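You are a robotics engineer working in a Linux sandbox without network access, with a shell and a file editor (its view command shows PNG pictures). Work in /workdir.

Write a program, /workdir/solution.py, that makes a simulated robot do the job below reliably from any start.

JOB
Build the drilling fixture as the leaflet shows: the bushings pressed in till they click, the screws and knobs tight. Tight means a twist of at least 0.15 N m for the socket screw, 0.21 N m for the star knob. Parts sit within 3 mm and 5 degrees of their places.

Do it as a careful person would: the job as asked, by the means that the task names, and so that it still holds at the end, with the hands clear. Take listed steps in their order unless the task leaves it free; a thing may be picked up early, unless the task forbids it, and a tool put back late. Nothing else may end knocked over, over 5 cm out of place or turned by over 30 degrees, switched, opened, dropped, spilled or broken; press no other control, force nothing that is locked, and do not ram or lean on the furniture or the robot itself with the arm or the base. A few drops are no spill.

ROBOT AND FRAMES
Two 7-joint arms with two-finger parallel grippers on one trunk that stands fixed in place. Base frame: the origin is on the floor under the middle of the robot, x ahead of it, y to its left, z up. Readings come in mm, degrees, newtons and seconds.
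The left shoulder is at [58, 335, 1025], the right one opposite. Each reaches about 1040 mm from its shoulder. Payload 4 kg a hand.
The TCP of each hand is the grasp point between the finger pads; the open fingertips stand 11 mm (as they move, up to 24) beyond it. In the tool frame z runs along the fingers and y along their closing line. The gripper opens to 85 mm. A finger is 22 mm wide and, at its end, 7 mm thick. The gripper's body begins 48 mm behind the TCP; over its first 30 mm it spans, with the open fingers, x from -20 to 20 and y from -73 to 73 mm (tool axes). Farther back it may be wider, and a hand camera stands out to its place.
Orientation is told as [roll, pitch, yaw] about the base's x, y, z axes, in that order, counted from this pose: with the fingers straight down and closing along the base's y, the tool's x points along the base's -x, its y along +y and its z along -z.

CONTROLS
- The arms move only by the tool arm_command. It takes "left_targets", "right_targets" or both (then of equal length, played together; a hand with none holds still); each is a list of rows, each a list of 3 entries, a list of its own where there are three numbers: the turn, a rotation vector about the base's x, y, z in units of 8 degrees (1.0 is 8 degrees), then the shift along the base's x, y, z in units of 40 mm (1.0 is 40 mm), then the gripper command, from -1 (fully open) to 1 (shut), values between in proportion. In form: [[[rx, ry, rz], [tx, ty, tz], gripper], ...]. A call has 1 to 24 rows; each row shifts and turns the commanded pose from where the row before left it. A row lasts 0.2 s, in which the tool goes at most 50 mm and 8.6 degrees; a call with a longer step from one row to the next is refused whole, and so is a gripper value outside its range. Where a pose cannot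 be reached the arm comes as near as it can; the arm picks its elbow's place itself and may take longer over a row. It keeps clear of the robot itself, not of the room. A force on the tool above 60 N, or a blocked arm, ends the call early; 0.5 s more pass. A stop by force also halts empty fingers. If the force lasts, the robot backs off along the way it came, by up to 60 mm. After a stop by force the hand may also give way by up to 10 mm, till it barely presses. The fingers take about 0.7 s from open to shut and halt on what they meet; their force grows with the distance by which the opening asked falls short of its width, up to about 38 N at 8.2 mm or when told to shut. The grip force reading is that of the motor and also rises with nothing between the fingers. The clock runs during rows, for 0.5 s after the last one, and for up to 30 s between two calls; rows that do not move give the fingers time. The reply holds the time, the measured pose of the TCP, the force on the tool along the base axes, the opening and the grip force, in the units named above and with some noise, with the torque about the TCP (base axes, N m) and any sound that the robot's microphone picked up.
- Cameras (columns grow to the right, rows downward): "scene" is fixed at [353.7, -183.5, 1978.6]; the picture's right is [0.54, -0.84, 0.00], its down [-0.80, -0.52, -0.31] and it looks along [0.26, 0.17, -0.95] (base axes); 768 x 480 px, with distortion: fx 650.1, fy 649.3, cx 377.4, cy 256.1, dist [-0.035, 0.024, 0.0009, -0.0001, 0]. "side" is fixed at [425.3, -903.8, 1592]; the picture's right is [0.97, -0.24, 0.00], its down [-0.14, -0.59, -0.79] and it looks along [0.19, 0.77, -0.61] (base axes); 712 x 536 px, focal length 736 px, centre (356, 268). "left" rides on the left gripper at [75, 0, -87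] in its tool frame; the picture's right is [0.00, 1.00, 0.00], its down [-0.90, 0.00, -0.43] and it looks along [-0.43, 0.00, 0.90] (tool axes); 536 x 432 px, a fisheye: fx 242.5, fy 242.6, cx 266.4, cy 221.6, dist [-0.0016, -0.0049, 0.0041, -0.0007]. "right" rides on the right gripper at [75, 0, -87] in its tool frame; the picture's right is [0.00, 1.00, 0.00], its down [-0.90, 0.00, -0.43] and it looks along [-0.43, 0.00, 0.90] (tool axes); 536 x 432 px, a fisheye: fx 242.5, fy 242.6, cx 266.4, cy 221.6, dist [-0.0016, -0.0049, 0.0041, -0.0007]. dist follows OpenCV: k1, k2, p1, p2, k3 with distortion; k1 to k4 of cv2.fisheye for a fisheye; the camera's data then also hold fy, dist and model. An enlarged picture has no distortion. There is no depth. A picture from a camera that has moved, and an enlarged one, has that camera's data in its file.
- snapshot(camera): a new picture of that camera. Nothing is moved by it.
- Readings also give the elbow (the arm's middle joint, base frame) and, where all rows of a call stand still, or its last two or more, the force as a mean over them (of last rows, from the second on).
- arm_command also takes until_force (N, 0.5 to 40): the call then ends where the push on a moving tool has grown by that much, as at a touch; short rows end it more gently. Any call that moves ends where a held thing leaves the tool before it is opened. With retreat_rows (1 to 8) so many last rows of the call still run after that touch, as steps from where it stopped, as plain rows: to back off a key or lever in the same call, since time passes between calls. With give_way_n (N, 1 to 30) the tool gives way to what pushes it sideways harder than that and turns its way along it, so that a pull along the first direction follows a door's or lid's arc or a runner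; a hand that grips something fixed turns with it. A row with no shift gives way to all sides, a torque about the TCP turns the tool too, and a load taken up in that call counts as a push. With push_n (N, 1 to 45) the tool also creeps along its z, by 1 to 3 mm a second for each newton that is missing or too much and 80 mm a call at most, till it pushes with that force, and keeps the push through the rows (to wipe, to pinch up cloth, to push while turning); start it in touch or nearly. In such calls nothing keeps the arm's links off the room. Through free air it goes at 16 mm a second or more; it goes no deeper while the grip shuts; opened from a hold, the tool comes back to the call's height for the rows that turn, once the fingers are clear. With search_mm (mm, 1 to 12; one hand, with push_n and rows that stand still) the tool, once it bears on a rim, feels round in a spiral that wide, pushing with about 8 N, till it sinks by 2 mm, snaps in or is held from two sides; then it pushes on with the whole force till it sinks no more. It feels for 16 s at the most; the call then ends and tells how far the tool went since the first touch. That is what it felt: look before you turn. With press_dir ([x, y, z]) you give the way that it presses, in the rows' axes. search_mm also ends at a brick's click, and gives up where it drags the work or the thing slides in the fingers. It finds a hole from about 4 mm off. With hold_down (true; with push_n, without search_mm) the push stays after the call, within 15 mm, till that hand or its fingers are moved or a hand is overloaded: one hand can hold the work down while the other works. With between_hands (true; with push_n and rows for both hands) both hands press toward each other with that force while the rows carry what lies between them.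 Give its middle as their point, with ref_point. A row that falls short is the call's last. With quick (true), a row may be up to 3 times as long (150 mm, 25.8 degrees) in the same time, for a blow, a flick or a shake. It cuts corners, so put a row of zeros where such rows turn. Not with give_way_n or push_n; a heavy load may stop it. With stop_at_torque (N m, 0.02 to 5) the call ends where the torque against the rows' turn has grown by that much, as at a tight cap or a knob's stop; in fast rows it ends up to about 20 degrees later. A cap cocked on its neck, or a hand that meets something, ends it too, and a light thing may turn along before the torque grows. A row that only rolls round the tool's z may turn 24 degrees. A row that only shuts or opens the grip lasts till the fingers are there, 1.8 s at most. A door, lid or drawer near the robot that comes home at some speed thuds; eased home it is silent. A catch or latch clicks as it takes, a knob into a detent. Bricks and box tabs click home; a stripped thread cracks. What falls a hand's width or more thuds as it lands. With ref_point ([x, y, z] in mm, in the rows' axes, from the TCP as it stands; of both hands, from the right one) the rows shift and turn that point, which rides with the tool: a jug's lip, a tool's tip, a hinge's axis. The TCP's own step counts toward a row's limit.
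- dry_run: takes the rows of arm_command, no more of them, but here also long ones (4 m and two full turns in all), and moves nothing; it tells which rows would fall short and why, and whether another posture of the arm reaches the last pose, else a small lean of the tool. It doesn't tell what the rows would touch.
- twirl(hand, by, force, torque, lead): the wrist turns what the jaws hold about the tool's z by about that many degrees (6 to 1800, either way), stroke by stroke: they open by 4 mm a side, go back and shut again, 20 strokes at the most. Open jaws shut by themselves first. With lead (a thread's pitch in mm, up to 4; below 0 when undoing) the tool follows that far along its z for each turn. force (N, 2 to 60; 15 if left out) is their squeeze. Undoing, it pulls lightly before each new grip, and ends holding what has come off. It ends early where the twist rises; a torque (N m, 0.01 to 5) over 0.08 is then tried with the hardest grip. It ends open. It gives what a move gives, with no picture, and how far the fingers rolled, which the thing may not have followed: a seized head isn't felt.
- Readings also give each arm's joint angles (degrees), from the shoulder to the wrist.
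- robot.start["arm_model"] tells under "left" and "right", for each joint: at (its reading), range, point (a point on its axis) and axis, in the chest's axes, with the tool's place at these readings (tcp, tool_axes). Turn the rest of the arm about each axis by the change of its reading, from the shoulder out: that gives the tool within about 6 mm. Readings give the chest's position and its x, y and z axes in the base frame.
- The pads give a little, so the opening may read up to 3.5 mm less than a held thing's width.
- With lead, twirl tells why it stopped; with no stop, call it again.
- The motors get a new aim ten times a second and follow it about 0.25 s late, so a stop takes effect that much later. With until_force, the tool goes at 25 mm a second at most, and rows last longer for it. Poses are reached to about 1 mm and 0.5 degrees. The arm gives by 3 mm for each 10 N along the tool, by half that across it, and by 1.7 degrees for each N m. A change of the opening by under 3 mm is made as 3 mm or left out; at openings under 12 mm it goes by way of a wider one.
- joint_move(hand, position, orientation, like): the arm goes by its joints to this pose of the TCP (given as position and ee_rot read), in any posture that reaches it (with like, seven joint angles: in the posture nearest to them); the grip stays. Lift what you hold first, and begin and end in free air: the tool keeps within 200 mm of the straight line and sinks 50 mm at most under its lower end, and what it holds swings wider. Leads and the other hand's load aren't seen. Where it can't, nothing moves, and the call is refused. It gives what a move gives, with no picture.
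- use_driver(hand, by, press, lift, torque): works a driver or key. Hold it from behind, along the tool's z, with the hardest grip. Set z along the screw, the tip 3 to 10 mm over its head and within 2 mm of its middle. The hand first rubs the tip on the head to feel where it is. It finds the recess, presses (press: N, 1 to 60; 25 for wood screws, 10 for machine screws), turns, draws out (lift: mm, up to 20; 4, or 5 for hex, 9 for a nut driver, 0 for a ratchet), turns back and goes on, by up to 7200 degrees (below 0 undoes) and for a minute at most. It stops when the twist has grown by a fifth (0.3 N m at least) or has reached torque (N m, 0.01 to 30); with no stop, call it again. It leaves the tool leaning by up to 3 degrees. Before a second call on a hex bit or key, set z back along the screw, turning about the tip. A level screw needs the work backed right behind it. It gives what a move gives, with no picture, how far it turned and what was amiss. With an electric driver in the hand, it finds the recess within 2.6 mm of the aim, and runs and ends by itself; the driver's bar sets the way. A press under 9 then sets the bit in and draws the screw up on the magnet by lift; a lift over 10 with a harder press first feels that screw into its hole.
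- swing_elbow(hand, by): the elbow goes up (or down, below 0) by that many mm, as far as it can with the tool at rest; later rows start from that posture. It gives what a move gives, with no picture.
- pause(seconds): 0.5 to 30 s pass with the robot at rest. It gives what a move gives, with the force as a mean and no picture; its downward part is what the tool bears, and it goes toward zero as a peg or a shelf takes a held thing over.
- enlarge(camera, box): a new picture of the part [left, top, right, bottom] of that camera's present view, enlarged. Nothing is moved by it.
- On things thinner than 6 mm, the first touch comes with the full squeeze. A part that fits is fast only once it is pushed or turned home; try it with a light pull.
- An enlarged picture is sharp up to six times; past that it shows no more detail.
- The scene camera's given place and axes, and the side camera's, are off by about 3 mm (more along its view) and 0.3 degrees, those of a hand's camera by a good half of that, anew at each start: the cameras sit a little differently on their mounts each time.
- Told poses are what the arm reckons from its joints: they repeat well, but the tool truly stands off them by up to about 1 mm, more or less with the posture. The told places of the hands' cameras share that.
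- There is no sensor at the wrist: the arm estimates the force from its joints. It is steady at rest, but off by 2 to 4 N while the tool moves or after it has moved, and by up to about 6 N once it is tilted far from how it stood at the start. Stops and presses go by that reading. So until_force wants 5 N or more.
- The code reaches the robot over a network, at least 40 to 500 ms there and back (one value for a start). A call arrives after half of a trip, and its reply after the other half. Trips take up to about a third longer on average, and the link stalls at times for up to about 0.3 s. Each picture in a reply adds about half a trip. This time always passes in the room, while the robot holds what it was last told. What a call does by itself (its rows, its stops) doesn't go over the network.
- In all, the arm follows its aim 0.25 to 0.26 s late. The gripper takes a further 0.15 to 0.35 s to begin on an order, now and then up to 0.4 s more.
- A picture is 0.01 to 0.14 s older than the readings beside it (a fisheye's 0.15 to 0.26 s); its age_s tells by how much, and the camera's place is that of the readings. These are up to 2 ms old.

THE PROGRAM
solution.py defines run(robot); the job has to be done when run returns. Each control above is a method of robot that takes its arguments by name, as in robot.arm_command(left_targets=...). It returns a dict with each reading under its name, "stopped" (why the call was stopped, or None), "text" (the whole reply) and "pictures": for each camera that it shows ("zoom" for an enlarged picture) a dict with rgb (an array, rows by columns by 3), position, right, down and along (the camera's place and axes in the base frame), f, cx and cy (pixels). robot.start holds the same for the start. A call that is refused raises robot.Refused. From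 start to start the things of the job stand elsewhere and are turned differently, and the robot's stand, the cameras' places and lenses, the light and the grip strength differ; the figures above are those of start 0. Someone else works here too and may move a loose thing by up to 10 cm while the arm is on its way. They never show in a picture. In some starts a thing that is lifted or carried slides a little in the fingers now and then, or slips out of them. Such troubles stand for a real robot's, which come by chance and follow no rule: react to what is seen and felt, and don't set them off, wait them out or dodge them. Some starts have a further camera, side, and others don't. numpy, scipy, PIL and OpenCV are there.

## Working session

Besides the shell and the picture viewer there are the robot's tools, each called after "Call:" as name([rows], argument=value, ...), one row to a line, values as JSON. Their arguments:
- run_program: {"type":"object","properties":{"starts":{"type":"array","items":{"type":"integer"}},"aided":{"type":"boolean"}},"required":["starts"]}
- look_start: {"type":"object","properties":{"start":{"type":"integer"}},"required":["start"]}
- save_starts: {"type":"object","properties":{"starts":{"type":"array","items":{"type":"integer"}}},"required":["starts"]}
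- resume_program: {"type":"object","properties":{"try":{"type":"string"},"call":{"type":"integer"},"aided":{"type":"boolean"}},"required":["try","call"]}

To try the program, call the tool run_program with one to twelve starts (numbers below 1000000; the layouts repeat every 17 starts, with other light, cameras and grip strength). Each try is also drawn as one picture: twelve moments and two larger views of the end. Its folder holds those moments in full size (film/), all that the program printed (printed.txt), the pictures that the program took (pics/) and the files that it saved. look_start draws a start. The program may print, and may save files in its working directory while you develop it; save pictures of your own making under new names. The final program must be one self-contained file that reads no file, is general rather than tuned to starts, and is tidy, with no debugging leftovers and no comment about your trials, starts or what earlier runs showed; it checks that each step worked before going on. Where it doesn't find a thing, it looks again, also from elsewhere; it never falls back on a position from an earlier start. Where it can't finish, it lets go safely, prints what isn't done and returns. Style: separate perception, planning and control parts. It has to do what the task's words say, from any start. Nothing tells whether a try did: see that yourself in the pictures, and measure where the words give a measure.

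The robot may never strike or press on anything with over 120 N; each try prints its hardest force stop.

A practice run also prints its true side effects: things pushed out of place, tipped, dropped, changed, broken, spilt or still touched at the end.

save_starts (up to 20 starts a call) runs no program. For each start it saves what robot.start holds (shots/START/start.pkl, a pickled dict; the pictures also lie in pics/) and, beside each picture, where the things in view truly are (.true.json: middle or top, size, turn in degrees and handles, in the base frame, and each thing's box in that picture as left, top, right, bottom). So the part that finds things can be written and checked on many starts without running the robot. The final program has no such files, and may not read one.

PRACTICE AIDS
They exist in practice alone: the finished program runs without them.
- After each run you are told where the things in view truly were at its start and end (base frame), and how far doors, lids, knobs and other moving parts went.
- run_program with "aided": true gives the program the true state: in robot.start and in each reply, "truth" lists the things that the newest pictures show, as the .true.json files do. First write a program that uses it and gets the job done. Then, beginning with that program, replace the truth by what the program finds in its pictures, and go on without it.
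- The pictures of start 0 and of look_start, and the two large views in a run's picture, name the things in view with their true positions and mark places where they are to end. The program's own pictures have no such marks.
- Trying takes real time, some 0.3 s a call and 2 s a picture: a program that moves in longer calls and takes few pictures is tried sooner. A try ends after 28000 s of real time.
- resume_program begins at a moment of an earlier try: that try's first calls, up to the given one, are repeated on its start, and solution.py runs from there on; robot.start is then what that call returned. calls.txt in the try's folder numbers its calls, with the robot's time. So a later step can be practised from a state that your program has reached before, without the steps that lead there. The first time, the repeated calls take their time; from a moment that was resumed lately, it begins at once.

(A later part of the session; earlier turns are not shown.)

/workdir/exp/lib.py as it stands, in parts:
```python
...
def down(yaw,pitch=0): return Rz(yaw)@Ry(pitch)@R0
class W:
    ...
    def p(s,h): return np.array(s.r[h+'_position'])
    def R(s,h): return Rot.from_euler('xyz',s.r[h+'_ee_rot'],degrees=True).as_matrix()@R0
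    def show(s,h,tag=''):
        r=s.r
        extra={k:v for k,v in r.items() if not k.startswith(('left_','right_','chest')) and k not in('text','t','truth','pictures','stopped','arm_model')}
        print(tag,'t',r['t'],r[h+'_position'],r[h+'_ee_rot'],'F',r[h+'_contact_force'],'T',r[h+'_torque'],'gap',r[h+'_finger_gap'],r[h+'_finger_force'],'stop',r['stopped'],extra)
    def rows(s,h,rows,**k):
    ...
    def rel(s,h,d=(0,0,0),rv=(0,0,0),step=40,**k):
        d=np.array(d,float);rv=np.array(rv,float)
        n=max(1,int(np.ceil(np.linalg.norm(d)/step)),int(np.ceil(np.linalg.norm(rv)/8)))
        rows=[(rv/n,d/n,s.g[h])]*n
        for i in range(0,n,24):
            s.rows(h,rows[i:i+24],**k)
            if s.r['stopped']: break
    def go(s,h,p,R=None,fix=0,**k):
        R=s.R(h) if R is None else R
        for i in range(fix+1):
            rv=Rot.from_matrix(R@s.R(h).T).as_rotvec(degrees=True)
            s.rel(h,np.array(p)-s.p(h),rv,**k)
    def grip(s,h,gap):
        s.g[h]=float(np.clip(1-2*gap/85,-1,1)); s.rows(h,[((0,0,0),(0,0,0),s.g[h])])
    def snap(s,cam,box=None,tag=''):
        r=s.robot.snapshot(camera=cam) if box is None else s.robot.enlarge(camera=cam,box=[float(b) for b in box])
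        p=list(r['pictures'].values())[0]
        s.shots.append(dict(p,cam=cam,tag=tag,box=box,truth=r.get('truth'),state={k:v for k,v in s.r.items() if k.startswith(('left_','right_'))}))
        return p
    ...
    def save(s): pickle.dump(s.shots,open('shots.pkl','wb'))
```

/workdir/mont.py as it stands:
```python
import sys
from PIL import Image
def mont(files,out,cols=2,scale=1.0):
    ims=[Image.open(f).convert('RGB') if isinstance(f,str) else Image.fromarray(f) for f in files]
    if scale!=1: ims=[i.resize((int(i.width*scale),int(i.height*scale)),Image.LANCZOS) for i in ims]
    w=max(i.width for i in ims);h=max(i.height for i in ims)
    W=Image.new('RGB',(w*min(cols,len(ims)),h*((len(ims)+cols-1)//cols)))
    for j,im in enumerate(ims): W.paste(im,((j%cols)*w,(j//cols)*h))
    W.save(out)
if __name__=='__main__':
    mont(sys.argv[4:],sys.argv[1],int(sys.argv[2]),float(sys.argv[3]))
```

View /workdir/pics/a.png

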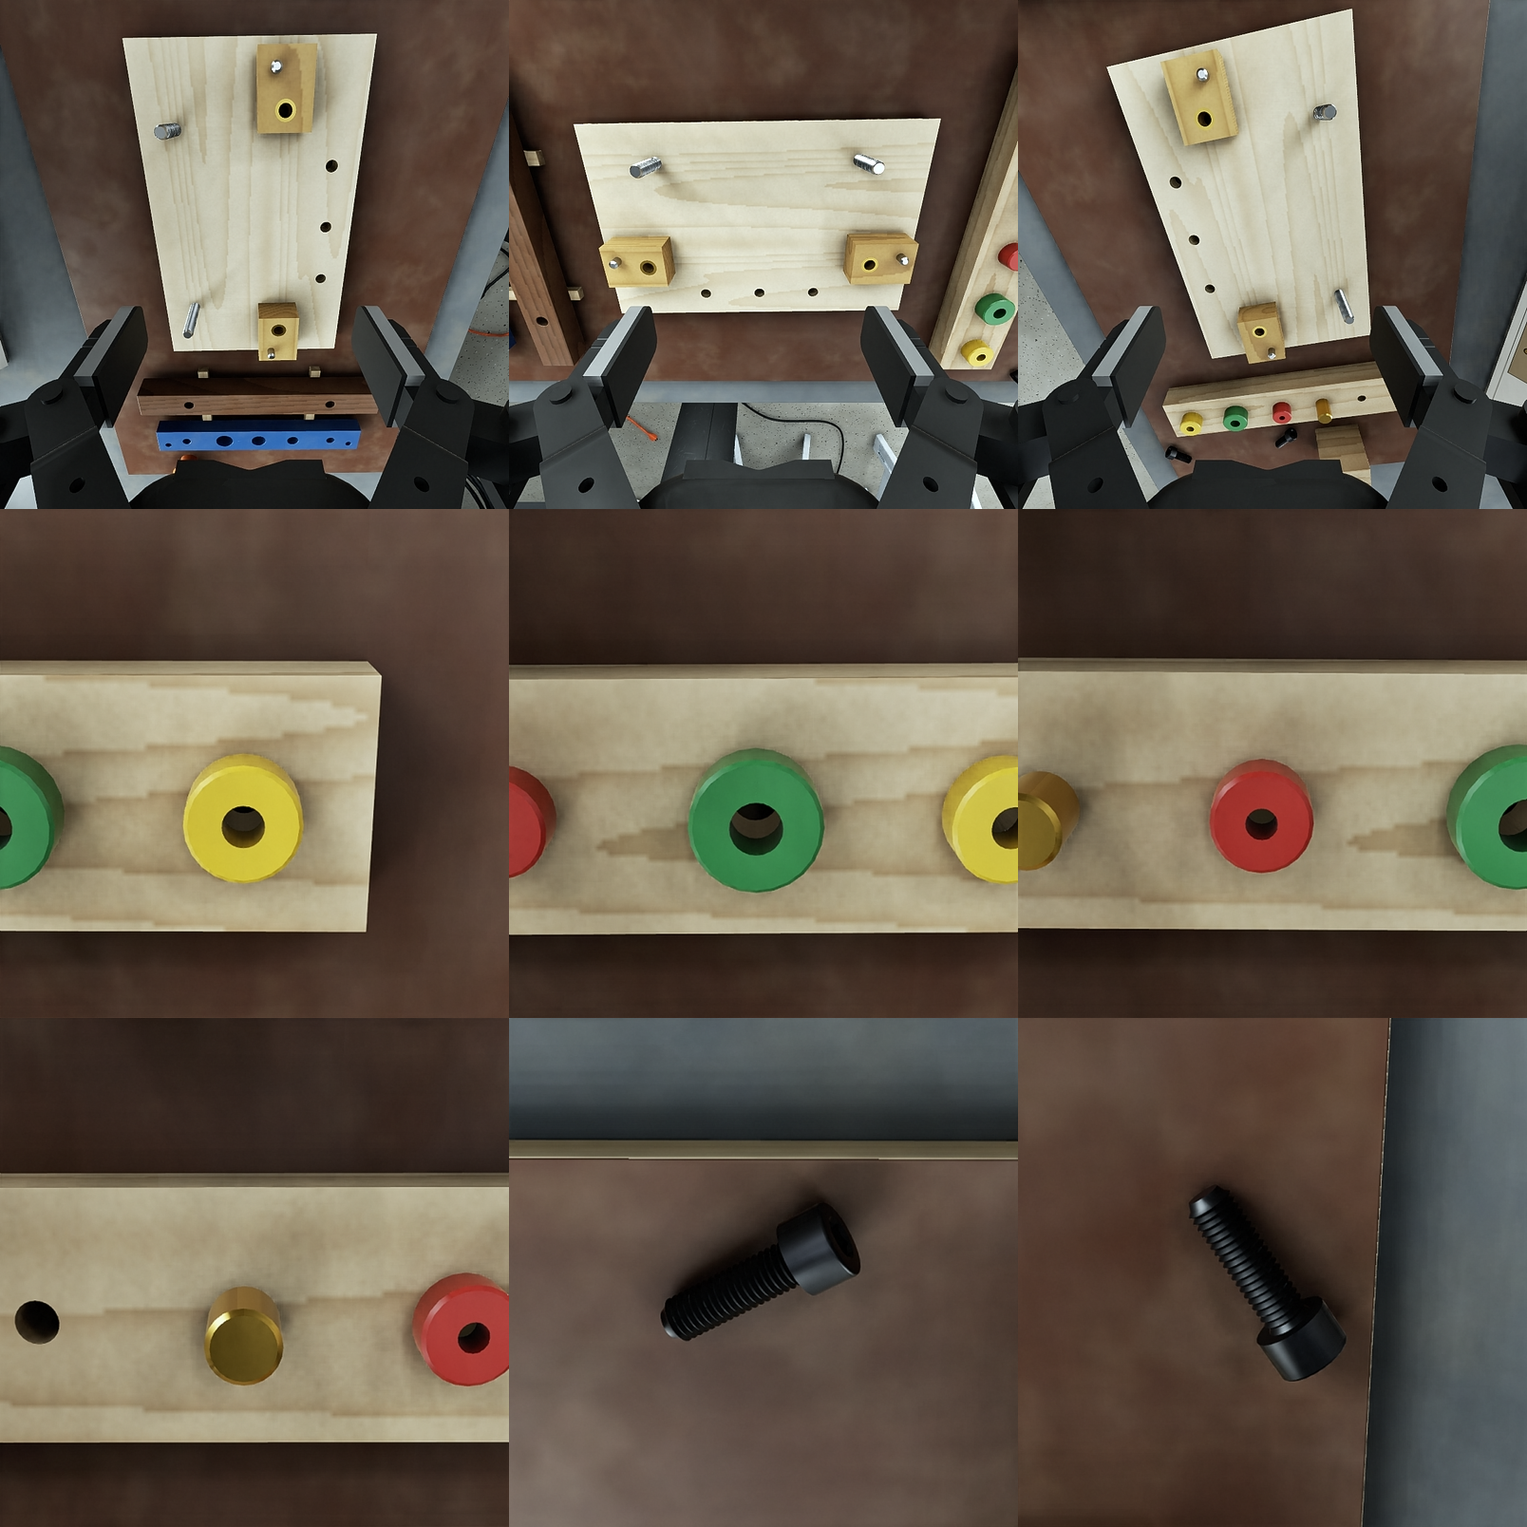

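```bash
cd /workdir; python3 - <<'EOF'
import pickle,numpy as np
S=pickle.load(open('runs/003_start4/shots.pkl','rb'))
from scipy.spatial.transform import Rotation as Rot
R0=np.diag([-1.,1,-1])
sts=[(s['cam'],s['state']) for s in S[-10:]]+[(h,pickle.load(open(f'shots/{i}/start.pkl','rb'))) for i in range(6) for h in('left','right')]
for h,st in sts:
    sg=1 if h=='left' else -1
    Sh=np.array([60,330*sg,1024.8]);R=Rot.from_euler('xyz',st[h+'_ee_rot'],degrees=True).as_matrix()@R0
    W=np.array(st[h+'_position'])-309.5*R[:,2];E=np.array(st[h+'_elbow'])
    d=(W-Sh)/np.linalg.norm(W-Sh);up=np.array([0,0,1])-d*d[2];up/=np.linalg.norm(up);l=np.cross(up,d)
    print(h,st[h+'_position'],st[h+'_ee_rot'][2],round(np.linalg.norm(W-Sh)),'swivel',round(np.degrees(np.arctan2((E-Sh)@l*sg,(E-Sh)@up))),st[h+'_joint angles'])
for i in range(17):
    s=pickle.load(open(f'shots/{i}/start.pkl','rb'))
    print(i,[(c,p['rgb'].shape[:2],p['f'],p.get('model')) for c,p in s['pictures'].items()], np.round(s['pictures']['left']['position']-s['left_position'],1),s['pictures']['left']['along'])
EOF
```

```text
right [720.7, -154.9, 896.0] 0.0 707 swivel -92 [30.8, 75.3, 96.7, 34.0, -87.0, 105.9, -175.5]
right [725.7, -150.2, 894.5] 90.0 714 swivel -89 [29.0, 74.9, 93.9, 29.7, -85.8, 105.4, -88.3]
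right [724.1, -150.1, 893.4] -179.9 710 swivel -92 [30.2, 75.5, 96.5, 32.1, -87.7, 105.6, 3.1]
right [725.2, -150.5, 895.3] -100.0 712 swivel -91 [29.7, 75.1, 95.4, 30.9, -86.9, 105.5, 82.3]
right [609.7, -315.2, 860.3] 90.3 568 swivel -85 [37.4, 74.1, 95.7, 81.6, -75.2, 97.6, -43.8]
right [657.6, -315.2, 860.0] 89.8 617 swivel -86 [31.9, 75.1, 93.8, 68.4, -77.1, 99.1, -52.2]
right [704.7, -314.7, 859.9] 90.3 660 swivel -84 [25.9, 75.2, 90.8, 54.5, -78.3, 99.0, -60.1]
right [746.6, -315.7, 859.9] 89.9 701 swivel -86 [18.3, 76.5, 90.2, 37.2, -81.8, 100.7, -70.5]
right [565.1, -429.1, 809.9] 0.1 525 swivel -82 [28.2, 76.0, 91.4, 91.8, -75.7, 91.0, -115.9]
right [564.7, -428.6, 810.1] 90.0 525 swivel -72 [27.6, 70.0, 83.4, 91.8, -69.8, 83.4, -28.2]
left [498.7, 216.2, 999.8] 0.1 535 swivel 45 [-25.1, 39.4, -71.2, 86.2, 37.5, 81.2, 132.2]
right [293.7, -586.7, 1096.0] 0.0 515 swivel 0 [-40.6, 4.6, 8.1, 92.5, -0.7, 82.9, -131.2]
left [527.7, 129.8, 1014.8] 0.0 590 swivel 23 [3.2, 33.0, -35.5, 73.2, 18.8, 79.5, 142.4]
right [476.6, -407.3, 1060.6] 0.0 547 swivel -22 [27.9, 20.8, 55.5, 86.3, -17.0, 81.9, -151.8]
left [511.0, 186.7, 1028.4] 0.0 566 swivel 21 [-5.3, 27.7, -36.9, 79.3, 16.8, 78.2, 148.2]
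right [458.1, -293.4, 1098.9] -0.1 554 swivel 40 [-42.6, 28.8, -78.5, 81.9, 28.3, 91.6, 146.5]
left [441.5, 127.2, 1094.1] 0.1 575 swivel 14 [7.1, 19.1, -30.2, 77.3, 9.4, 86.2, 143.4]
right [498.7, -291.3, 1034.5] 0.0 543 swivel 37 [-34.4, 32.4, -66.0, 84.3, 29.7, 82.2, 147.8]
left [461.7, 582.6, 1040.9] 0.0 575 swivel -16 [-9.6, 25.2, 35.8, 78.9, -14.6, 80.4, -134.7]
right [523.0, -421.7, 1044.2] 0.0 575 swivel -42 [28.5, 35.0, 71.9, 79.6, -33.1, 88.4, -139.2]
left [434.9, 147.9, 1056.1] 0.0 538 swivel 18 [-4.0, 19.9, -42.1, 85.9, 13.4, 79.4, 141.2]
right [480.7, -253.2, 999.6] 0.0 514 swivel 41 [-32.1, 35.2, -70.2, 91.1, 33.6, 77.8, 137.8]
0 [('scene', (480, 768), 650.1, 'radial'), ('right', (432, 536), 242.5, 'fisheye'), ('left', (432, 536), 242.5, 'fisheye'), ('side', (536, 712), 736.3, None)] [-75.3   0.3  87.7] [ 0.4309  0.0011 -0.9025]
1 [('scene', (480, 768), 511.5, 'radial'), ('right', (432, 536), 242.5, 'fisheye'), ('left', (432, 536), 242.5, 'fisheye'), ('side', (536, 712), 736.3, None)] [-75.5  -0.1  87.8] [ 4.306e-01 -5.000e-04 -9.025e-01]
2 [('scene', (480, 768), 457.5, 'radial'), ('right', (432, 536), 242.5, 'fisheye'), ('left', (432, 536), 242.5, 'fisheye'), ('side', (536, 712), 736.3, None)] [-74.9  -0.3  87.4] [ 0.4334 -0.0015 -0.9012]
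3 [('scene', (480, 768), 650.1, 'radial'), ('right', (432, 536), 242.5, 'fisheye'), ('left', (432, 536), 242.5, 'fisheye'), ('side', (536, 712), 640.1, None)] [-74.2   0.1  87.9] [ 0.4302 -0.0015 -0.9027]
4 [('scene', (480, 768), 581.8, 'radial'), ('right', (432, 536), 242.5, 'fisheye'), ('left', (432, 536), 242.5, 'fisheye'), ('side', (536, 712), 591.1, None)] [-75.2  -0.4  87.8] [ 4.296e-01 -3.000e-04 -9.030e-01]
5 [('scene', (480, 768), 650.1, 'radial'), ('right', (432, 536), 242.5, 'fisheye'), ('left', (432, 536), 242.5, 'fisheye'), ('side', (536, 712), 598.6, None)] [-74.5   0.2  87.9] [ 0.4307 -0.0013 -0.9025]
6 [('scene', (480, 768), 543.8, 'radial'), ('right', (432, 536), 242.5, 'fisheye'), ('left', (432, 536), 242.5, 'fisheye'), ('side', (536, 712), 736.3, None)] [-76.1   0.4  87.6] [ 0.4309 -0.0017 -0.9025]
7 [('scene', (480, 768), 650.1, 'radial'), ('right', (432, 536), 242.5, 'fisheye'), ('left', (432, 536), 242.5, 'fisheye'), ('side', (536, 712), 736.3, None)] [-75.    0.5  87.8] [ 4.308e-01 -7.000e-04 -9.024e-01]
8 [('scene', (480, 768), 508.9, 'radial'), ('right', (432, 536), 242.5, 'fisheye'), ('left', (432, 536), 242.5, 'fisheye'), ('side', (536, 712), 612.6, None)] [-75.3  -0.7  87.9] [ 0.4291  0.002  -0.9033]
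9 [('scene', (480, 768), 543.0, 'radial'), ('right', (432, 536), 242.5, 'fisheye'), ('left', (432, 536), 242.5, 'fisheye'), ('side', (536, 712), 736.3, None)] [-75.3  -0.1  87.3] [ 0.4305  0.     -0.9026]
10 [('scene', (480, 768), 510.7, 'radial'), ('right', (432, 536), 242.5, 'fisheye'), ('left', (432, 536), 242.5, 'fisheye'), ('side', (536, 712), 577.7, None)] [-74.8   0.3  87.9] [ 0.4282 -0.0022 -0.9037]
11 [('scene', (480, 768), 544.3, 'radial'), ('right', (432, 536), 242.5, 'fisheye'), ('left', (432, 536), 242.5, 'fisheye'), ('side', (536, 712), 736.3, None)] [-74.8  -0.5  87.7] [ 0.4288 -0.0015 -0.9034]
12 [('scene', (480, 768), 488.8, 'radial'), ('right', (432, 536), 242.5, 'fisheye'), ('left', (432, 536), 242.5, 'fisheye'), ('side', (536, 712), 615.7, None)] [-75.4  -0.4  87.9] [ 4.293e-01  5.000e-04 -9.032e-01]
13 [('scene', (480, 768), 627.7, 'radial'), ('right', (432, 536), 242.5, 'fisheye'), ('left', (432, 536), 242.5, 'fisheye'), ('side', (536, 712), 576.2, None)] [-75.5   0.3  87.6] [ 0.4312 -0.0028 -0.9023]
14 [('scene', (480, 768), 650.1, 'radial'), ('right', (432, 536), 242.5, 'fisheye'), ('left', (432, 536), 242.5, 'fisheye'), ('side', (536, 712), 736.3, None)] [-75.3   0.3  87.4] [ 4.321e-01 -2.000e-04 -9.019e-01]
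15 [('scene', (480, 768), 650.1, 'radial'), ('right', (432, 536), 242.5, 'fisheye'), ('left', (432, 536), 242.5, 'fisheye'), ('side', (536, 712), 579.1, None)] [-74.4   0.1  87.9] [ 4.304e-01  3.000e-04 -9.026e-01]
16 [('scene', (480, 768), 509.4, 'radial'), ('right', (432, 536), 242.5, 'fisheye'), ('left', (432, 536), 242.5, 'fisheye'), ('side', (536, 712), 626.8, None)] [-74.5   0.3  87.9] [ 0.4307  0.0018 -0.9025]
```

```bash
cd /workdir; cat >> exp/lib.py <<'EOF'
def unit(v): v=np.array(v,float); return v/np.linalg.norm(v)
def sang(a,b,n): return np.degrees(np.arctan2(np.cross(a,b)@n,a@b))
def ik(h,p,R,sw=15):
    s=1 if h=='left' else -1
    S=np.array([60,330*s,1024.8]);z=R[:,2];Wr=np.array(p)-309.5*z;D=np.linalg.norm(Wr-S)
    if D>731: return None
    d=(Wr-S)/D;up=unit(np.array([0,0,1])-d*d[2]);o=np.cross(up,d)*s
    a=(421**2-314.4**2+D*D)/2/D;r=np.sqrt(421**2-a*a);sw=np.radians(sw)
    E=S+a*d+r*(up*np.cos(sw)+o*np.sin(sw));u=unit(E-S);f=unit(Wr-E)
    a2=unit(np.cross([0,0,1],u));a4=unit(np.cross(u,f));a6=unit(np.cross(f,z))
    ac=lambda x:np.degrees(np.arccos(x))
    return np.array([-s*np.degrees(np.arctan2(u[1],u[0])),ac(u[2]),s*sang(a2,a4,u),ac(u@f),s*sang(a4,a6,f),ac(f@z),s*sang(a6,-R[:,1],z)])
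def jm(w,h,p,R,sw=15):
    q=ik(h,p,R,sw)
    if q is None: print('unreachable',p); return False
    t=w.r['t']
    try: w.r=w.robot.joint_move(hand=h,position=[float(x) for x in p],orientation=[float(x) for x in Rot.from_matrix(R@R0).as_euler('xyz',degrees=True)],like=[float(x) for x in q])
    except w.robot.Refused as e: print('refused',e); return False
    print('jm dt %.1f'%(w.r['t']-t),np.round(w.p(h)-p,1),np.round(np.array(w.r[h+'_joint angles'])-q),w.r['stopped']); return True
def zoom(w,h,X,rad,tag=''):
    R=w.R(h);v=R.T@(np.array(X)-w.p(h))-[75,0,-87.5]
    c=np.array([v[1],v@[-.9025,0,-.4307],v@[-.4307,0,.9025]]);th=np.arctan2(np.hypot(*c[:2]),c[2])
    uv=np.array([266.4,221.6])+242.5*th*c[:2]/np.hypot(*c[:2]);r=max(45,242.5*np.arctan(rad/np.linalg.norm(v)))
    return w.snap(h,[max(0,uv[0]-r),max(0,uv[1]-r),min(536,uv[0]+r),min(432,uv[1]+r)],tag)
def lookpose(X,dist,R,ang=10):
    a=np.radians(ang); return np.array(X)-R@(np.array([75,0,-87.5])+dist*np.array([-np.sin(a),0,np.cos(a)]))
def lean(az,t): return Rot.from_rotvec(np.array([-np.sin(np.radians(az)),np.cos(np.radians(az)),0])*t,degrees=True).as_matrix()
def look(w,h,X,dist,R,rad,tag,ang=15):
    if jm(w,h,lookpose(X,dist,R,ang),R): zoom(w,h,X,rad,tag)
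EOF
cat > exp/e2.py <<'EOF'
def run(robot):
    w=W(robot)
    B=np.array([725,-150,764.])
    jm(w,'left',[320,600,1080],down(150)); jm(w,'right',[320,-600,1080],down(200))
    w.snap('scene',tag='park')
    h='right'
    jm(w,h,[650,-200,950],down(180))
    for R in (down(100),lean(180,10)@down(180),down(260),lean(180,30)@down(270),lean(200,30)@down(180),lean(270,25)@down(90),lean(180,30)@down(90),lean(180,10)@down(40)):
        look(w,h,B,260,R,140,'base',ang=20)
    for y in (-85,85):
        for R in (lean(180,10)@down(60),lean(180,30)@down(90),lean(200,35)@down(180)):
            look(w,h,B+[-15,y,22],170,R,30,'block',ang=22)
    look(w,h,B+[55,-70,22],190,lean(180,45)@down(90),30,'stud',ang=22)
    look(w,h,B+[55,-70,22],190,lean(200,20)@down(180),30,'stud',ang=22)
    look(w,h,B+[-55,-45,0],170,lean(200,20)@down(180),30,'pinhole',ang=22)
    jm(w,h,[600,-200,850],down(180))
    for gap in (85,60,40,25,13,0):
        w.grip(h,gap)
        w.go(h,[600,-200,749+30],down(180)); w.rel(h,[0,0,-24],step=1,until_force=6); w.show(h,'touch')
        w.go(h,[600,-200,790],down(180))
    w.go(h,[600,-200,900],down(180)); w.grip(h,85)
    for R in (down(90),lean(180,20)@down(180),lean(180,30)@down(270)):
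        look(w,h,[715,-375,770],300,R,150,'rack',ang=20)
    h='left'
    jm(w,'right',[450,-400,1000],down(180))
    jm(w,h,[650,200,950],down(180))
    for R in (lean(150,15)@down(180),lean(150,15)@down(90),lean(150,30)@down(270),lean(90,25)@down(270),lean(180,20)@down(30)):
        look(w,h,[715,66,770],240,R,135,'bars',ang=20)
    for R in (lean(180,25)@down(90),lean(180,25)@down(180),lean(180,55)@down(90)):
        look(w,h,[814,299,753],170,R,30,'knob',ang=22)
    jm(w,h,[650,200,950],down(180))
    X=np.array([520,-60,930.])
    jm(w,h,lookpose(X,200,lean(90,75)@down(270),20),lean(90,75)@down(270))
    h='right'
    for name,top,d in (('yellow',782,22),('green',782,25),('red',782,19),('pin',789,14)):
        x={'yellow':610,'green':657,'red':705,'pin':747}[name]
        jm(w,h,[x,-345,880],down(90)); w.grip(h,d+14)
        w.go(h,[x,-345,top+24-7.5],down(90),fix=1); w.show(h,'at'); w.grip(h,0); w.show(h,'grip'); p=w.p(h)
        w.rel(h,[0,0,80]); w.show(h,'lift')
        jm(w,h,X+[0,0,25],down(90)); zoom(w,h,X,25,'held'+name); zoom(w,'left',X,25,'side'+name)
        if name=='pin':
            zoom(w,'left',X+[0,0,70],130,'gripper')
            jm(w,h,X+[0,0,25],down(180)); zoom(w,'left',X+[0,0,70],130,'gripper')
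        jm(w,h,[x,-345,880],down(90)); w.go(h,p+[0,0,20],down(90),fix=2); w.show(h,'over'); w.rel(h,[0,0,-21],step=2,until_force=8); w.show(h,'back'); w.grip(h,d+14); w.rel(h,[0,0,80])
    w.save()
    print('.\n'*400)
EOF
sed -i "s/('left_','right_','chest')) and k not/('left_','right_','chest','left joints','right joints','stopped in')) and k not/; s/'stop',r\['stopped'\]/'stop',str(r['stopped'])[:110]/" exp/lib.py
cat exp/lib.py exp/e2.py > solution.py
```

```text
(no output)
```

Call:
run_program(starts=[4], aided=true)

```text
start 4: the program ran to its end; ended at 354 s after 158 calls; force stops 0; side effects: none; picture: runs/004_start4/film.png
truly, at the start (base frame, mm): bushing bridge middle [715.0, 100.0, 763.0], turned 0.0 degrees; fixture fence middle [715.0, 32.0, 767.0], turned 0.0 degrees; stop pin middle [747.0, -345.0, 773.0], turned -90.0 degrees; socket screw middle [565.0, -429.0, 754.0], turned -122.0 degrees; socket screw middle [698.0, -420.0, 754.0], turned -67.0 degrees; star knob middle [745.0, 157.0, 762.0], turned -27.0 degrees; star knob middle [814.0, 299.0, 753.0], turned -121.0 degrees; red drill bushing middle [705.0, -345.0, 770.0], turned -90.0 degrees; yellow drill bushing middle [610.0, -345.0, 770.0], turned -90.0 degrees; green drill bushing middle [657.0, -345.0, 770.0], turned -90.0 degrees; t-handle hex key middle [760.0, -435.0, 812.0], turned -90.0 degrees; fixture parts board middle [715.0, -150.0, 769.0], turned -90.0 degrees; drilling fixture base middle [725.0, -150.0, 777.0], turned -90.0 degrees
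truly, at the end (base frame, mm): bushing bridge middle [715.0, 100.0, 763.0], turned 0.0 degrees; fixture fence middle [715.0, 32.0, 767.0], turned 0.0 degrees; stop pin middle [747.0, -345.0, 773.0], turned -90.0 degrees; socket screw middle [565.0, -429.0, 754.0], turned -122.0 degrees; socket screw middle [698.0, -420.0, 754.0], turned -67.0 degrees; star knob middle [745.0, 157.0, 762.0], turned -27.0 degrees; star knob middle [814.0, 299.0, 753.0], turned -121.0 degrees; red drill bushing middle [705.0, -346.0, 770.0], turned -90.0 degrees; yellow drill bushing middle [610.0, -345.0, 770.0], turned -90.0 degrees; green drill bushing middle [657.0, -345.0, 770.0], turned -91.0 degrees; t-handle hex key middle [760.0, -435.0, 812.0], turned -90.0 degrees; fixture parts board middle [715.0, -150.0, 769.0], turned -90.0 degrees; drilling fixture base middle [725.0, -150.0, 777.0], turned -90.0 degrees; fixture leaflet middle [1050.0, -210.0, 873.0], turned -97.0 degrees
 2.5] T [-0.3, 0.14, 0.1] gap 24.8 38.0 stop None {}
jm dt 1.6 [-0.3  0.1 -0.4] [-0.  1. -1. -1.  2.  0. -1.] None
at t 306.2 [705.0, -345.1, 799.2] [-0.1, -0.2, 90.0] F [1.6, 1.3, 1.4] T [-0.41, 0.28, 0.09] gap 32.4 0.1 stop None {}
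grip t 307.8 [705.1, -345.0, 799.2] [-0.1, -0.2, 90.0] F [1.7, 1.3, 1.4] T [-0.39, 0.28, 0.08] gap 18.7 38.0 stop None {}
lift t 308.9 [704.9, -344.2, 879.0] [0.0, -0.1, 90.0] F [0.9, 0.8, 0.0] T [-0.17, 0.26, 0.03] gap 18.7 38.0 stop None {}
jm dt 2.7 [-0.1  0.1  0.5] [ 1.  0.  3. -1. -1.  0.  1.] None
jm dt 3.6 [ 0.2 -0.7 -0.3] [-1.  1. -1. -0.  1. -0. -0.] None
over t 318.3 [705.3, -345.1, 819.9] [0.1, 0.1, 89.9] F [1.6, 0.7, 2.1] T [-0.23, 0.24, -0.13] gap 18.7 37.8 stop None {}
back t 321.2 [705.2, -345.5, 799.2] [0.1, 0.1, 89.9] F [0.4, 1.2, 1.9] T [-0.34, 0.0, -0.09] gap 18.7 37.6 stop None {}
jm dt 1.7 [ 0.2  0.2 -0.4] [-0.  1. -1. -1.  1.  0. -0.] None
at t 329.0 [747.1, -344.8, 805.5] [-0.2, -0.3, 90.3] F [1.1, -0.6, 0.1] T [-0.03, 0.15, -0.08] gap 28.4 0.0 stop None {}
grip t 330.4 [747.1, -344.7, 805.6] [-0.2, -0.3, 90.4] F [1.2, -0.6, 0.2] T [-0.03, 0.15, -0.09] gap 14.0 37.6 stop None {}
lift t 331.6 [746.1, -344.4, 885.5] [-0.2, -0.3, 90.4] F [0.7, 0.0, 0.2] T [-0.17, 0.23, -0.13] gap 14.0 37.0 stop None {}
jm dt 2.8 [-0.7 -0.1  0.2] [ 1.  0.  2. -0. -2. -0.  2.] None
jm dt 6.7 [ 0.2  0.1 -0.1] [ 0.  1.  0. -1.  0.  0. -0.] None
jm dt 4.0 [ 0.4 -0.5 -0.3] [ 1.  1.  3. -1. -3.  0.  1.] None
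over t 348.2 [747.0, -344.2, 824.7] [0.2, 0.1, 90.2] F [0.8, 0.6, 0.2] T [-0.31, 0.28, -0.08] gap 14.0 37.5 stop None {}
back t 351.2 [747.3, -344.9, 805.5] [0.2, 0.1, 90.2] F [0.9, 1.2, 2.8] T [-0.44, 0.23, 0.02] gap 14.0 37.5 stop None {}
.
.
.
.
.
.
.
.
.
.
.
.
.
.
.
.
.
.
.
.
.
.
.
.
.
.
.
.
.
.
.
.
.
.
.
.
.
.
.
.
.
.
.
.
.
.
.
.
.
.
.
.
.
.
.
.
.
.
.
.
.
.
.
.
.
.
.
.
.
.
.
.
.
.
.
.
.
.
.
.
.
.
.
.
.
.
.
.
.
.
.
.
.
.
.
.
.
.
.
.
.
.
.
.
.
.
.
.
.
.
.
.
.
.
.
.
.
.
.
.
.
.
.
.
.
.
.
.
.
.
.
.
.
.
.
.
.
.
.
.
.
.
.
.
.
.
.
.
.
.
.
.
.
.
.
.
.
.
.
.
.
.
.
.
.
.
.
.
.
.
.
.
.
.
.
.
.
.
.
.
.
.
.
.
.
.
.
.
.
.
.
.
.
.
.
.
.
.
.
.
.
.
.
.
.
.
.
.
.
.
.
.
.
.
.
.
.
.
.
.
.
.
.
.
.
.
.
.
.
.
.
.
.
.
.
.
.
.
.
.
.
.
.
.
.
.
.
.
.
.
.
.
.
.
.
.
.
.
.
.
.
.
.
.
.
.
.
.
.
.
.
.
.
.
.
.
.
.
.
.
.
.
.
.
.
.
.
.
.
.
.
.
.
.
.
.
.
.
.
.
.
.
.
.
.
.
.
.
.
.
.
.
.
.
.
.
.
.
.
.
.
.
.
.
.
.
.
.
.
.
.
.
.
.
.
.
.
.
.
.
.
.
.
.
.
.
.
.
.
.
.
.
.
.
.
.
.
.
.
.
.
.
.
.
.
.
.
.
.
.
.
.
.
.
.
.
.
.
.
.
.
.
.
.
.
.
.
.
.
.
.
.
.
.
.
.
.
.
.
.
```

```bash
cd /workdir; d=$(ls -d runs/* | tail -1); echo $d; grep -v '^\.$' $d/printed.txt | cut -c1-170 | awk '!/^jm/ || NR<8'
```

```text
runs/004_start4
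jm dt 10.9 [0.  0.1 0.3] [ 4.  1.  4. -1.  0. -0.  1.] None
jm dt 10.6 [-0.1 -0.1  0.2] [ 4.  1.  4. -1.  0.  0.  1.] None
jm dt 5.4 [ 0.6  0.1 -0.6] [ 0.  1.  1. -1. -1. -0.  1.] None
jm dt 4.8 [-0.3  0.3 -0.1] [ 0.  0.  1. -0. -1. -0.  1.] None
jm dt 4.9 [ 0.   0.1 -0.1] [-0.  1. -1. -1.  1.  0. -0.] None
jm dt 5.8 [ 0.3  0.2 -0.3] [-0.  1. -2. -2.  3.  1. -0.] None
jm dt 4.7 [-0.1 -0.   0.3] [ 0.  1.  0. -1. -0.  0.  1.] None
touch t 122.9 [599.3, -199.8, 760.0] [0.1, 0.0, 180.0] F [1.9, 0.0, 2.6] T [-0.08, 0.33, 0.11] gap 85.1 0.6 stop stopped in row 23 (right hand): the force on the tool cha
touch t 130.3 [600.0, -199.9, 767.8] [-0.1, -0.2, 179.9] F [1.5, -0.1, 1.4] T [-0.1, 0.31, -0.04] gap 60.5 0.3 stop stopped in row 16 (right hand): the force on the tool 
touch t 136.7 [600.6, -199.8, 771.4] [-0.1, -0.1, 179.9] F [-0.4, -0.3, 1.9] T [-0.28, 0.02, 0.05] gap 40.3 0.1 stop stopped in row 12 (right hand): the force on the tool
touch t 142.9 [599.6, -200.1, 772.7] [0.1, 0.1, -179.7] F [1.8, -0.8, 2.1] T [0.17, 0.35, -0.04] gap 25.2 0.1 stop stopped in row 11 (right hand): the force on the tool c
touch t 149.0 [599.6, -199.8, 773.2] [0.1, 0.1, -179.8] F [0.3, -0.3, 2.7] T [-0.14, 0.13, -0.01] gap 13.1 0.1 stop stopped in row 10 (right hand): the force on the tool 
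touch t 155.1 [600.5, -199.4, 772.6] [0.1, 0.0, -179.8] F [0.8, 0.5, 2.5] T [-0.19, 0.05, -0.01] gap 0.0 28.8 stop stopped in row 11 (right hand): the force on the tool c
at t 260.4 [610.0, -345.4, 798.4] [-0.1, 0.1, 89.9] F [1.0, 0.9, -0.2] T [-0.19, 0.15, 0.15] gap 35.6 0.1 stop None {}
grip t 261.9 [610.0, -345.4, 798.4] [-0.1, 0.1, 90.4] F [1.1, 0.6, 0.6] T [-0.16, 0.22, 0.15] gap 22.0 37.8 stop None {}
lift t 263.3 [609.9, -346.0, 879.0] [-0.1, 0.0, 90.4] F [0.3, 0.5, 0.4] T [-0.23, 0.09, 0.04] gap 22.0 37.6 stop None {}
over t 272.4 [609.8, -345.6, 818.2] [0.1, 0.2, 89.9] F [1.7, 0.5, 0.7] T [-0.24, 0.19, -0.02] gap 22.0 38.1 stop None {}
back t 275.4 [609.6, -345.0, 798.5] [0.1, 0.2, 89.9] F [1.4, 0.4, 4.5] T [-0.28, 0.3, 0.01] gap 22.0 38.1 stop None {}
at t 283.3 [656.4, -345.2, 797.3] [0.1, 0.0, 89.9] F [1.4, 0.3, 1.0] T [-0.16, 0.24, -0.05] gap 39.2 0.1 stop None {}
grip t 284.7 [656.3, -345.2, 797.6] [0.1, 0.0, 90.4] F [1.7, 0.1, 0.9] T [-0.09, 0.23, -0.02] gap 24.8 37.6 stop None {}
lift t 285.9 [656.1, -345.3, 877.4] [0.2, 0.0, 90.4] F [1.3, 0.2, -0.1] T [-0.22, 0.32, -0.06] gap 24.8 37.5 stop None {}
over t 295.2 [656.4, -345.6, 818.1] [-0.4, -0.1, 90.0] F [1.2, 0.0, 0.7] T [-0.14, 0.19, -0.09] gap 24.8 37.8 stop None {}
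back t 298.1 [656.7, -345.5, 797.6] [-0.4, -0.1, 90.0] F [0.6, 1.0, 2.5] T [-0.3, 0.14, 0.1] gap 24.8 38.0 stop None {}
at t 306.2 [705.0, -345.1, 799.2] [-0.1, -0.2, 90.0] F [1.6, 1.3, 1.4] T [-0.41, 0.28, 0.09] gap 32.4 0.1 stop None {}
grip t 307.8 [705.1, -345.0, 799.2] [-0.1, -0.2, 90.0] F [1.7, 1.3, 1.4] T [-0.39, 0.28, 0.08] gap 18.7 38.0 stop None {}
lift t 308.9 [704.9, -344.2, 879.0] [0.0, -0.1, 90.0] F [0.9, 0.8, 0.0] T [-0.17, 0.26, 0.03] gap 18.7 38.0 stop None {}
over t 318.3 [705.3, -345.1, 819.9] [0.1, 0.1, 89.9] F [1.6, 0.7, 2.1] T [-0.23, 0.24, -0.13] gap 18.7 37.8 stop None {}
back t 321.2 [705.2, -345.5, 799.2] [0.1, 0.1, 89.9] F [0.4, 1.2, 1.9] T [-0.34, 0.0, -0.09] gap 18.7 37.6 stop None {}
at t 329.0 [747.1, -344.8, 805.5] [-0.2, -0.3, 90.3] F [1.1, -0.6, 0.1] T [-0.03, 0.15, -0.08] gap 28.4 0.0 stop None {}
grip t 330.4 [747.1, -344.7, 805.6] [-0.2, -0.3, 90.4] F [1.2, -0.6, 0.2] T [-0.03, 0.15, -0.09] gap 14.0 37.6 stop None {}
lift t 331.6 [746.1, -344.4, 885.5] [-0.2, -0.3, 90.4] F [0.7, 0.0, 0.2] T [-0.17, 0.23, -0.13] gap 14.0 37.0 stop None {}
over t 348.2 [747.0, -344.2, 824.7] [0.2, 0.1, 90.2] F [0.8, 0.6, 0.2] T [-0.31, 0.28, -0.08] gap 14.0 37.5 stop None {}
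back t 351.2 [747.3, -344.9, 805.5] [0.2, 0.1, 90.2] F [0.9, 1.2, 2.8] T [-0.44, 0.23, 0.02] gap 14.0 37.5 stop None {}
```

```bash
cd /workdir
python3 - <<'EOF'
import pickle
from mont import mont
S=pickle.load(open('runs/004_start4/shots.pkl','rb'))
print([(i,s['tag']) for i,s in enumerate(S)])
mont([s['rgb'] for s in S if s['tag'].startswith(('held','side','gripper','knob'))]+[S[i]['rgb'] for i in (10,15,23)],'pics/a.png',4,0.8)
EOF
```

```text
[(0, 'park'), (1, 'base'), (2, 'base'), (3, 'base'), (4, 'base'), (5, 'base'), (6, 'base'), (7, 'base'), (8, 'base'), (9, 'block'), (10, 'block'), (11, 'block'), (12, 'block'), (13, 'block'), (14, 'block'), (15, 'stud'), (16, 'stud'), (17, 'pinhole'), (18, 'rack'), (19, 'rack'), (20, 'rack'), (21, 'bars'), (22, 'bars'), (23, 'bars'), (24, 'bars'), (25, 'bars'), (26, 'knob'), (27, 'knob'), (28, 'knob'), (29, 'heldyellow'), (30, 'sideyellow'), (31, 'heldgreen'), (32, 'sidegreen'), (33, 'heldred'), (34, 'sidered'), (35, 'heldpin'), (36, 'sidepin'), (37, 'gripper'), (38, 'gripper')]
```

View /workdir/pics/a.png

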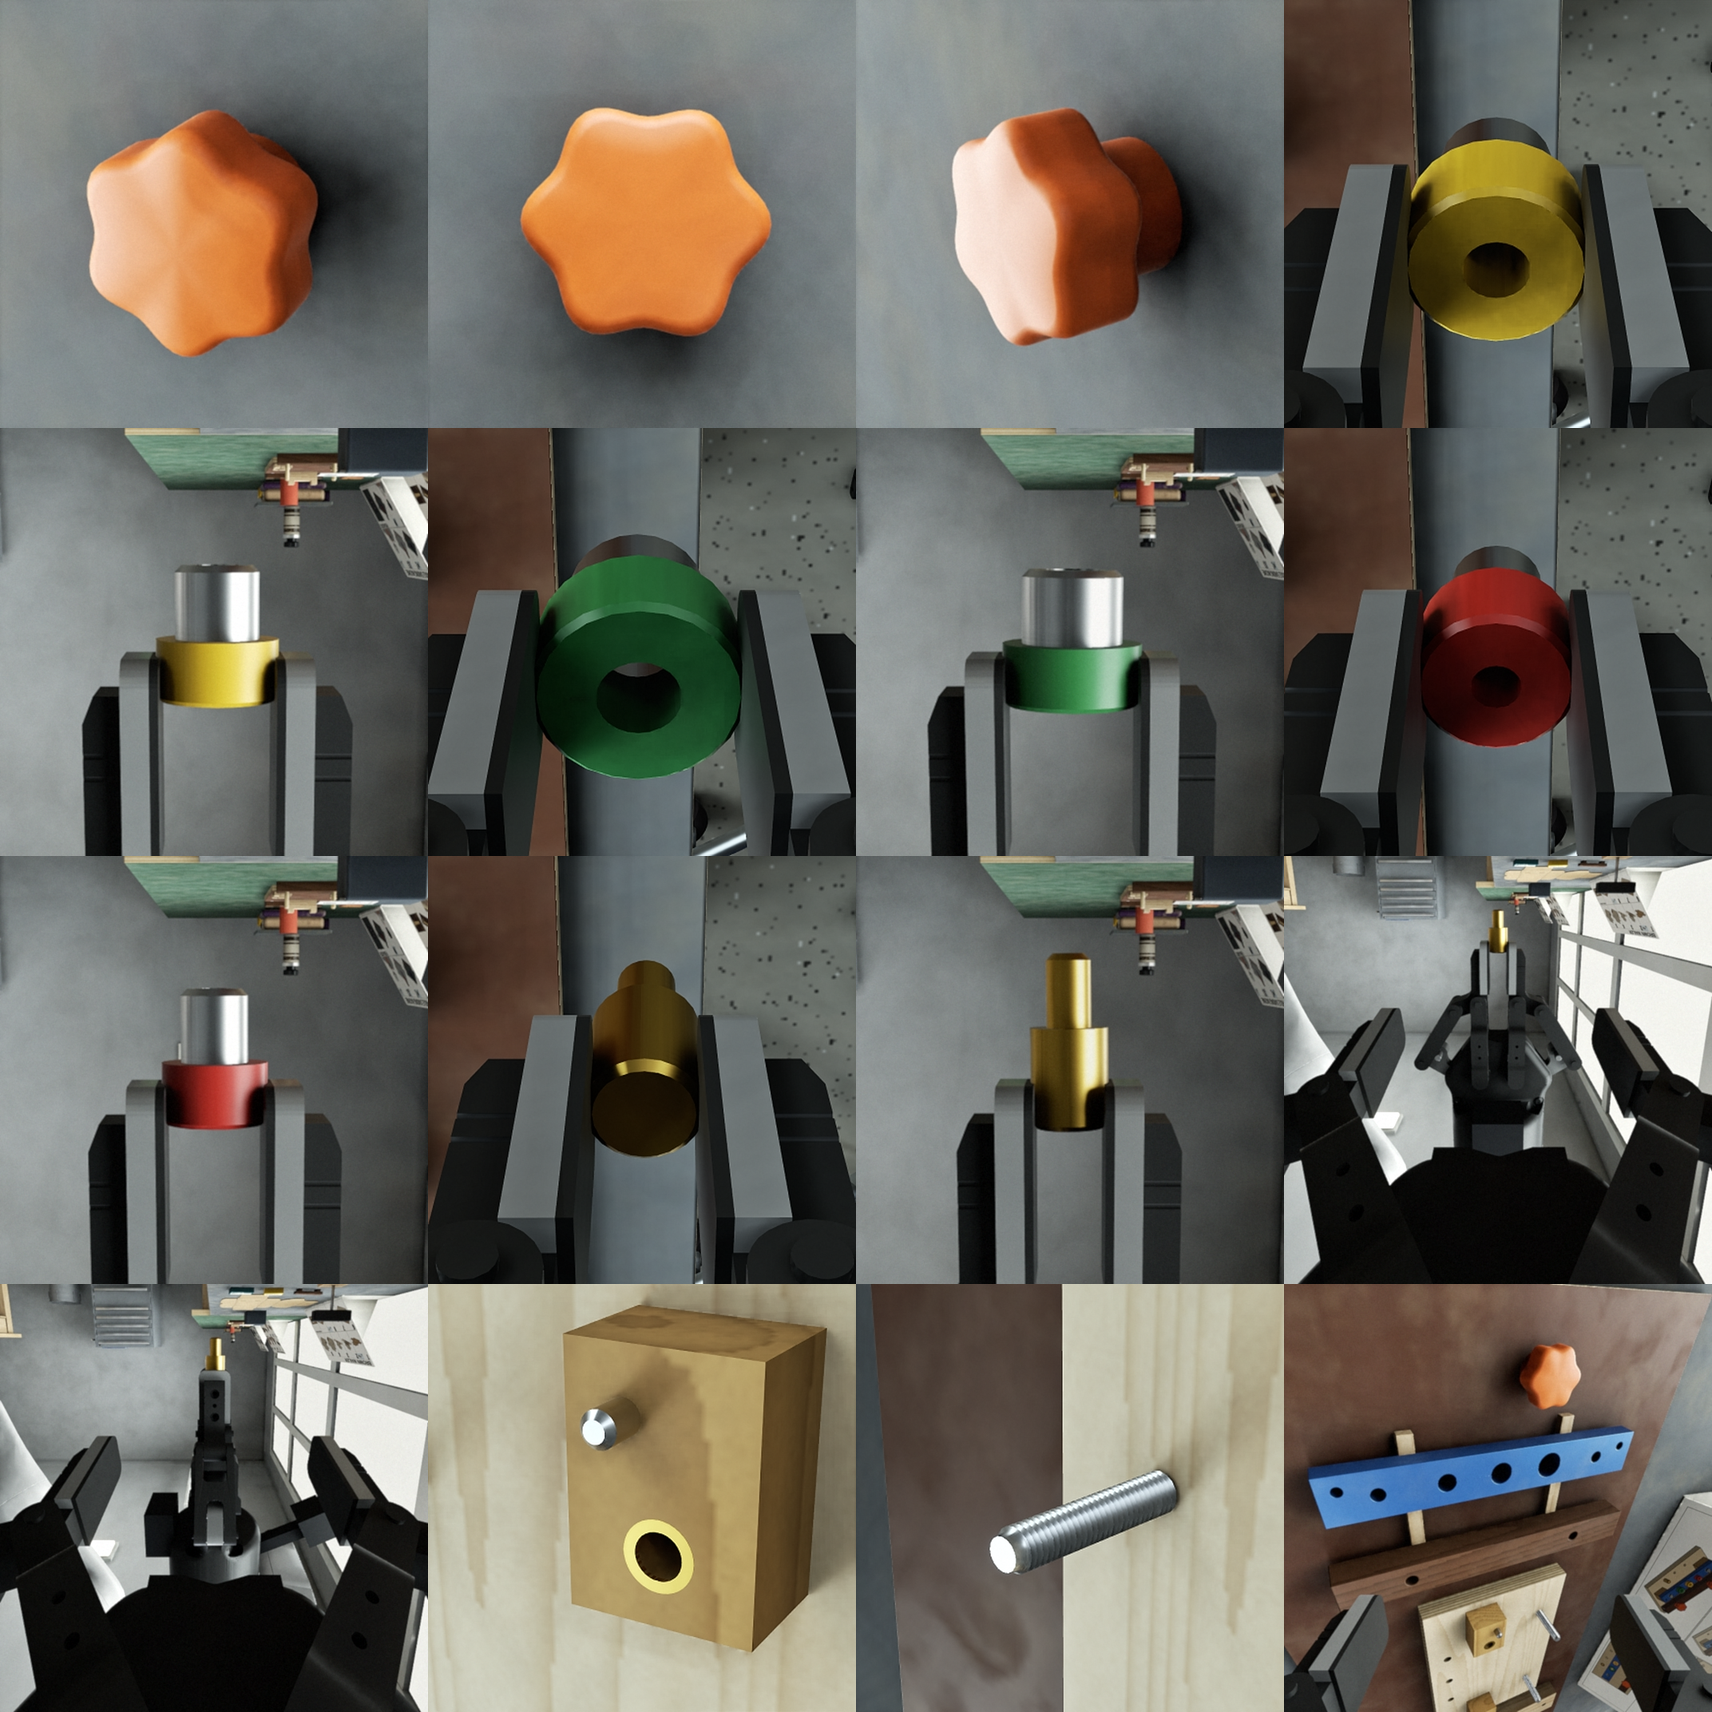

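```bash
cd /workdir; cat > exp/ortho.py <<'EOF'
import pickle,numpy as np,cv2
from scipy.spatial.transform import Rotation as Rot
R0=np.diag([-1.,1,-1])
def proj(s,X):
    d=X-s['position'];z=d@s['along']
    return np.stack([s['f']*(d@s['right'])/z+s['cx'],s['f']*(d@s['down'])/z+s['cy']],-1)
def ortho(s,O,A,B,ar,br,k,grid=20,gamma=1):
    a=np.arange(*ar,1/k);b=np.arange(*br,1/k)
    X=np.array(O)+a[None,:,None]*np.array(A)+b[:,None,None]*np.array(B)
    uv=proj(s,X).astype(np.float32)-.5
    im=cv2.remap(s['rgb'],uv[...,0],uv[...,1],cv2.INTER_CUBIC)
    im=(255*(im/255.)**gamma).astype(np.uint8)
    for v in range(int(np.ceil(ar[0]/grid))*grid,int(ar[1]),grid):
        x=int((v-ar[0])*k); im[::3,x]=(255,0,255); cv2.putText(im,str(v),(x+1,10),0,.35,(255,255,0))
    for v in range(int(np.ceil(br[0]/grid))*grid,int(br[1]),grid):
        y=int((v-br[0])*k); im[y,::3]=(255,0,255); cv2.putText(im,str(v),(1,y-1),0,.35,(255,255,0))
    return im
EOF
python3 - <<'EOF'
from exp.ortho import *
from mont import mont
S=pickle.load(open('runs/004_start4/shots.pkl','rb'))
out=[]
for i,ax in ((37,1),(38,0)):
    s=S[i];st=s['state'];R=Rot.from_euler('xyz',st['right_ee_rot'],degrees=True).as_matrix()@R0
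    out.append(ortho(s,st['right_position'],R[:,ax],R[:,2],(-130,130),(-170,50),3,20,0.5))
out.append(ortho(S[19],[0,0,771],[0,1,0],[1,0,0],(-500,-240),(570,870),2.2,20))
out.append(ortho(S[21],[0,0,756],[0,1,0],[1,0,0],(-60,200),(570,870),2.2,20))
mont(out,'pics/a.png',2)
out=[]
for i in (30,32,34,36):
    s=S[i];st=s['state'];R=Rot.from_euler('xyz',st['right_ee_rot'],degrees=True).as_matrix()@R0
    print(R.T@(s['position']-st['right_position']))
EOF
```

```text
[-198.02274414    0.91619133   43.1473452 ]
[-198.04978888    0.72080782   42.9959482 ]
[-198.47374663    0.49772875   42.55565961]
[-198.47231556   -0.96975562   43.63816599]
```

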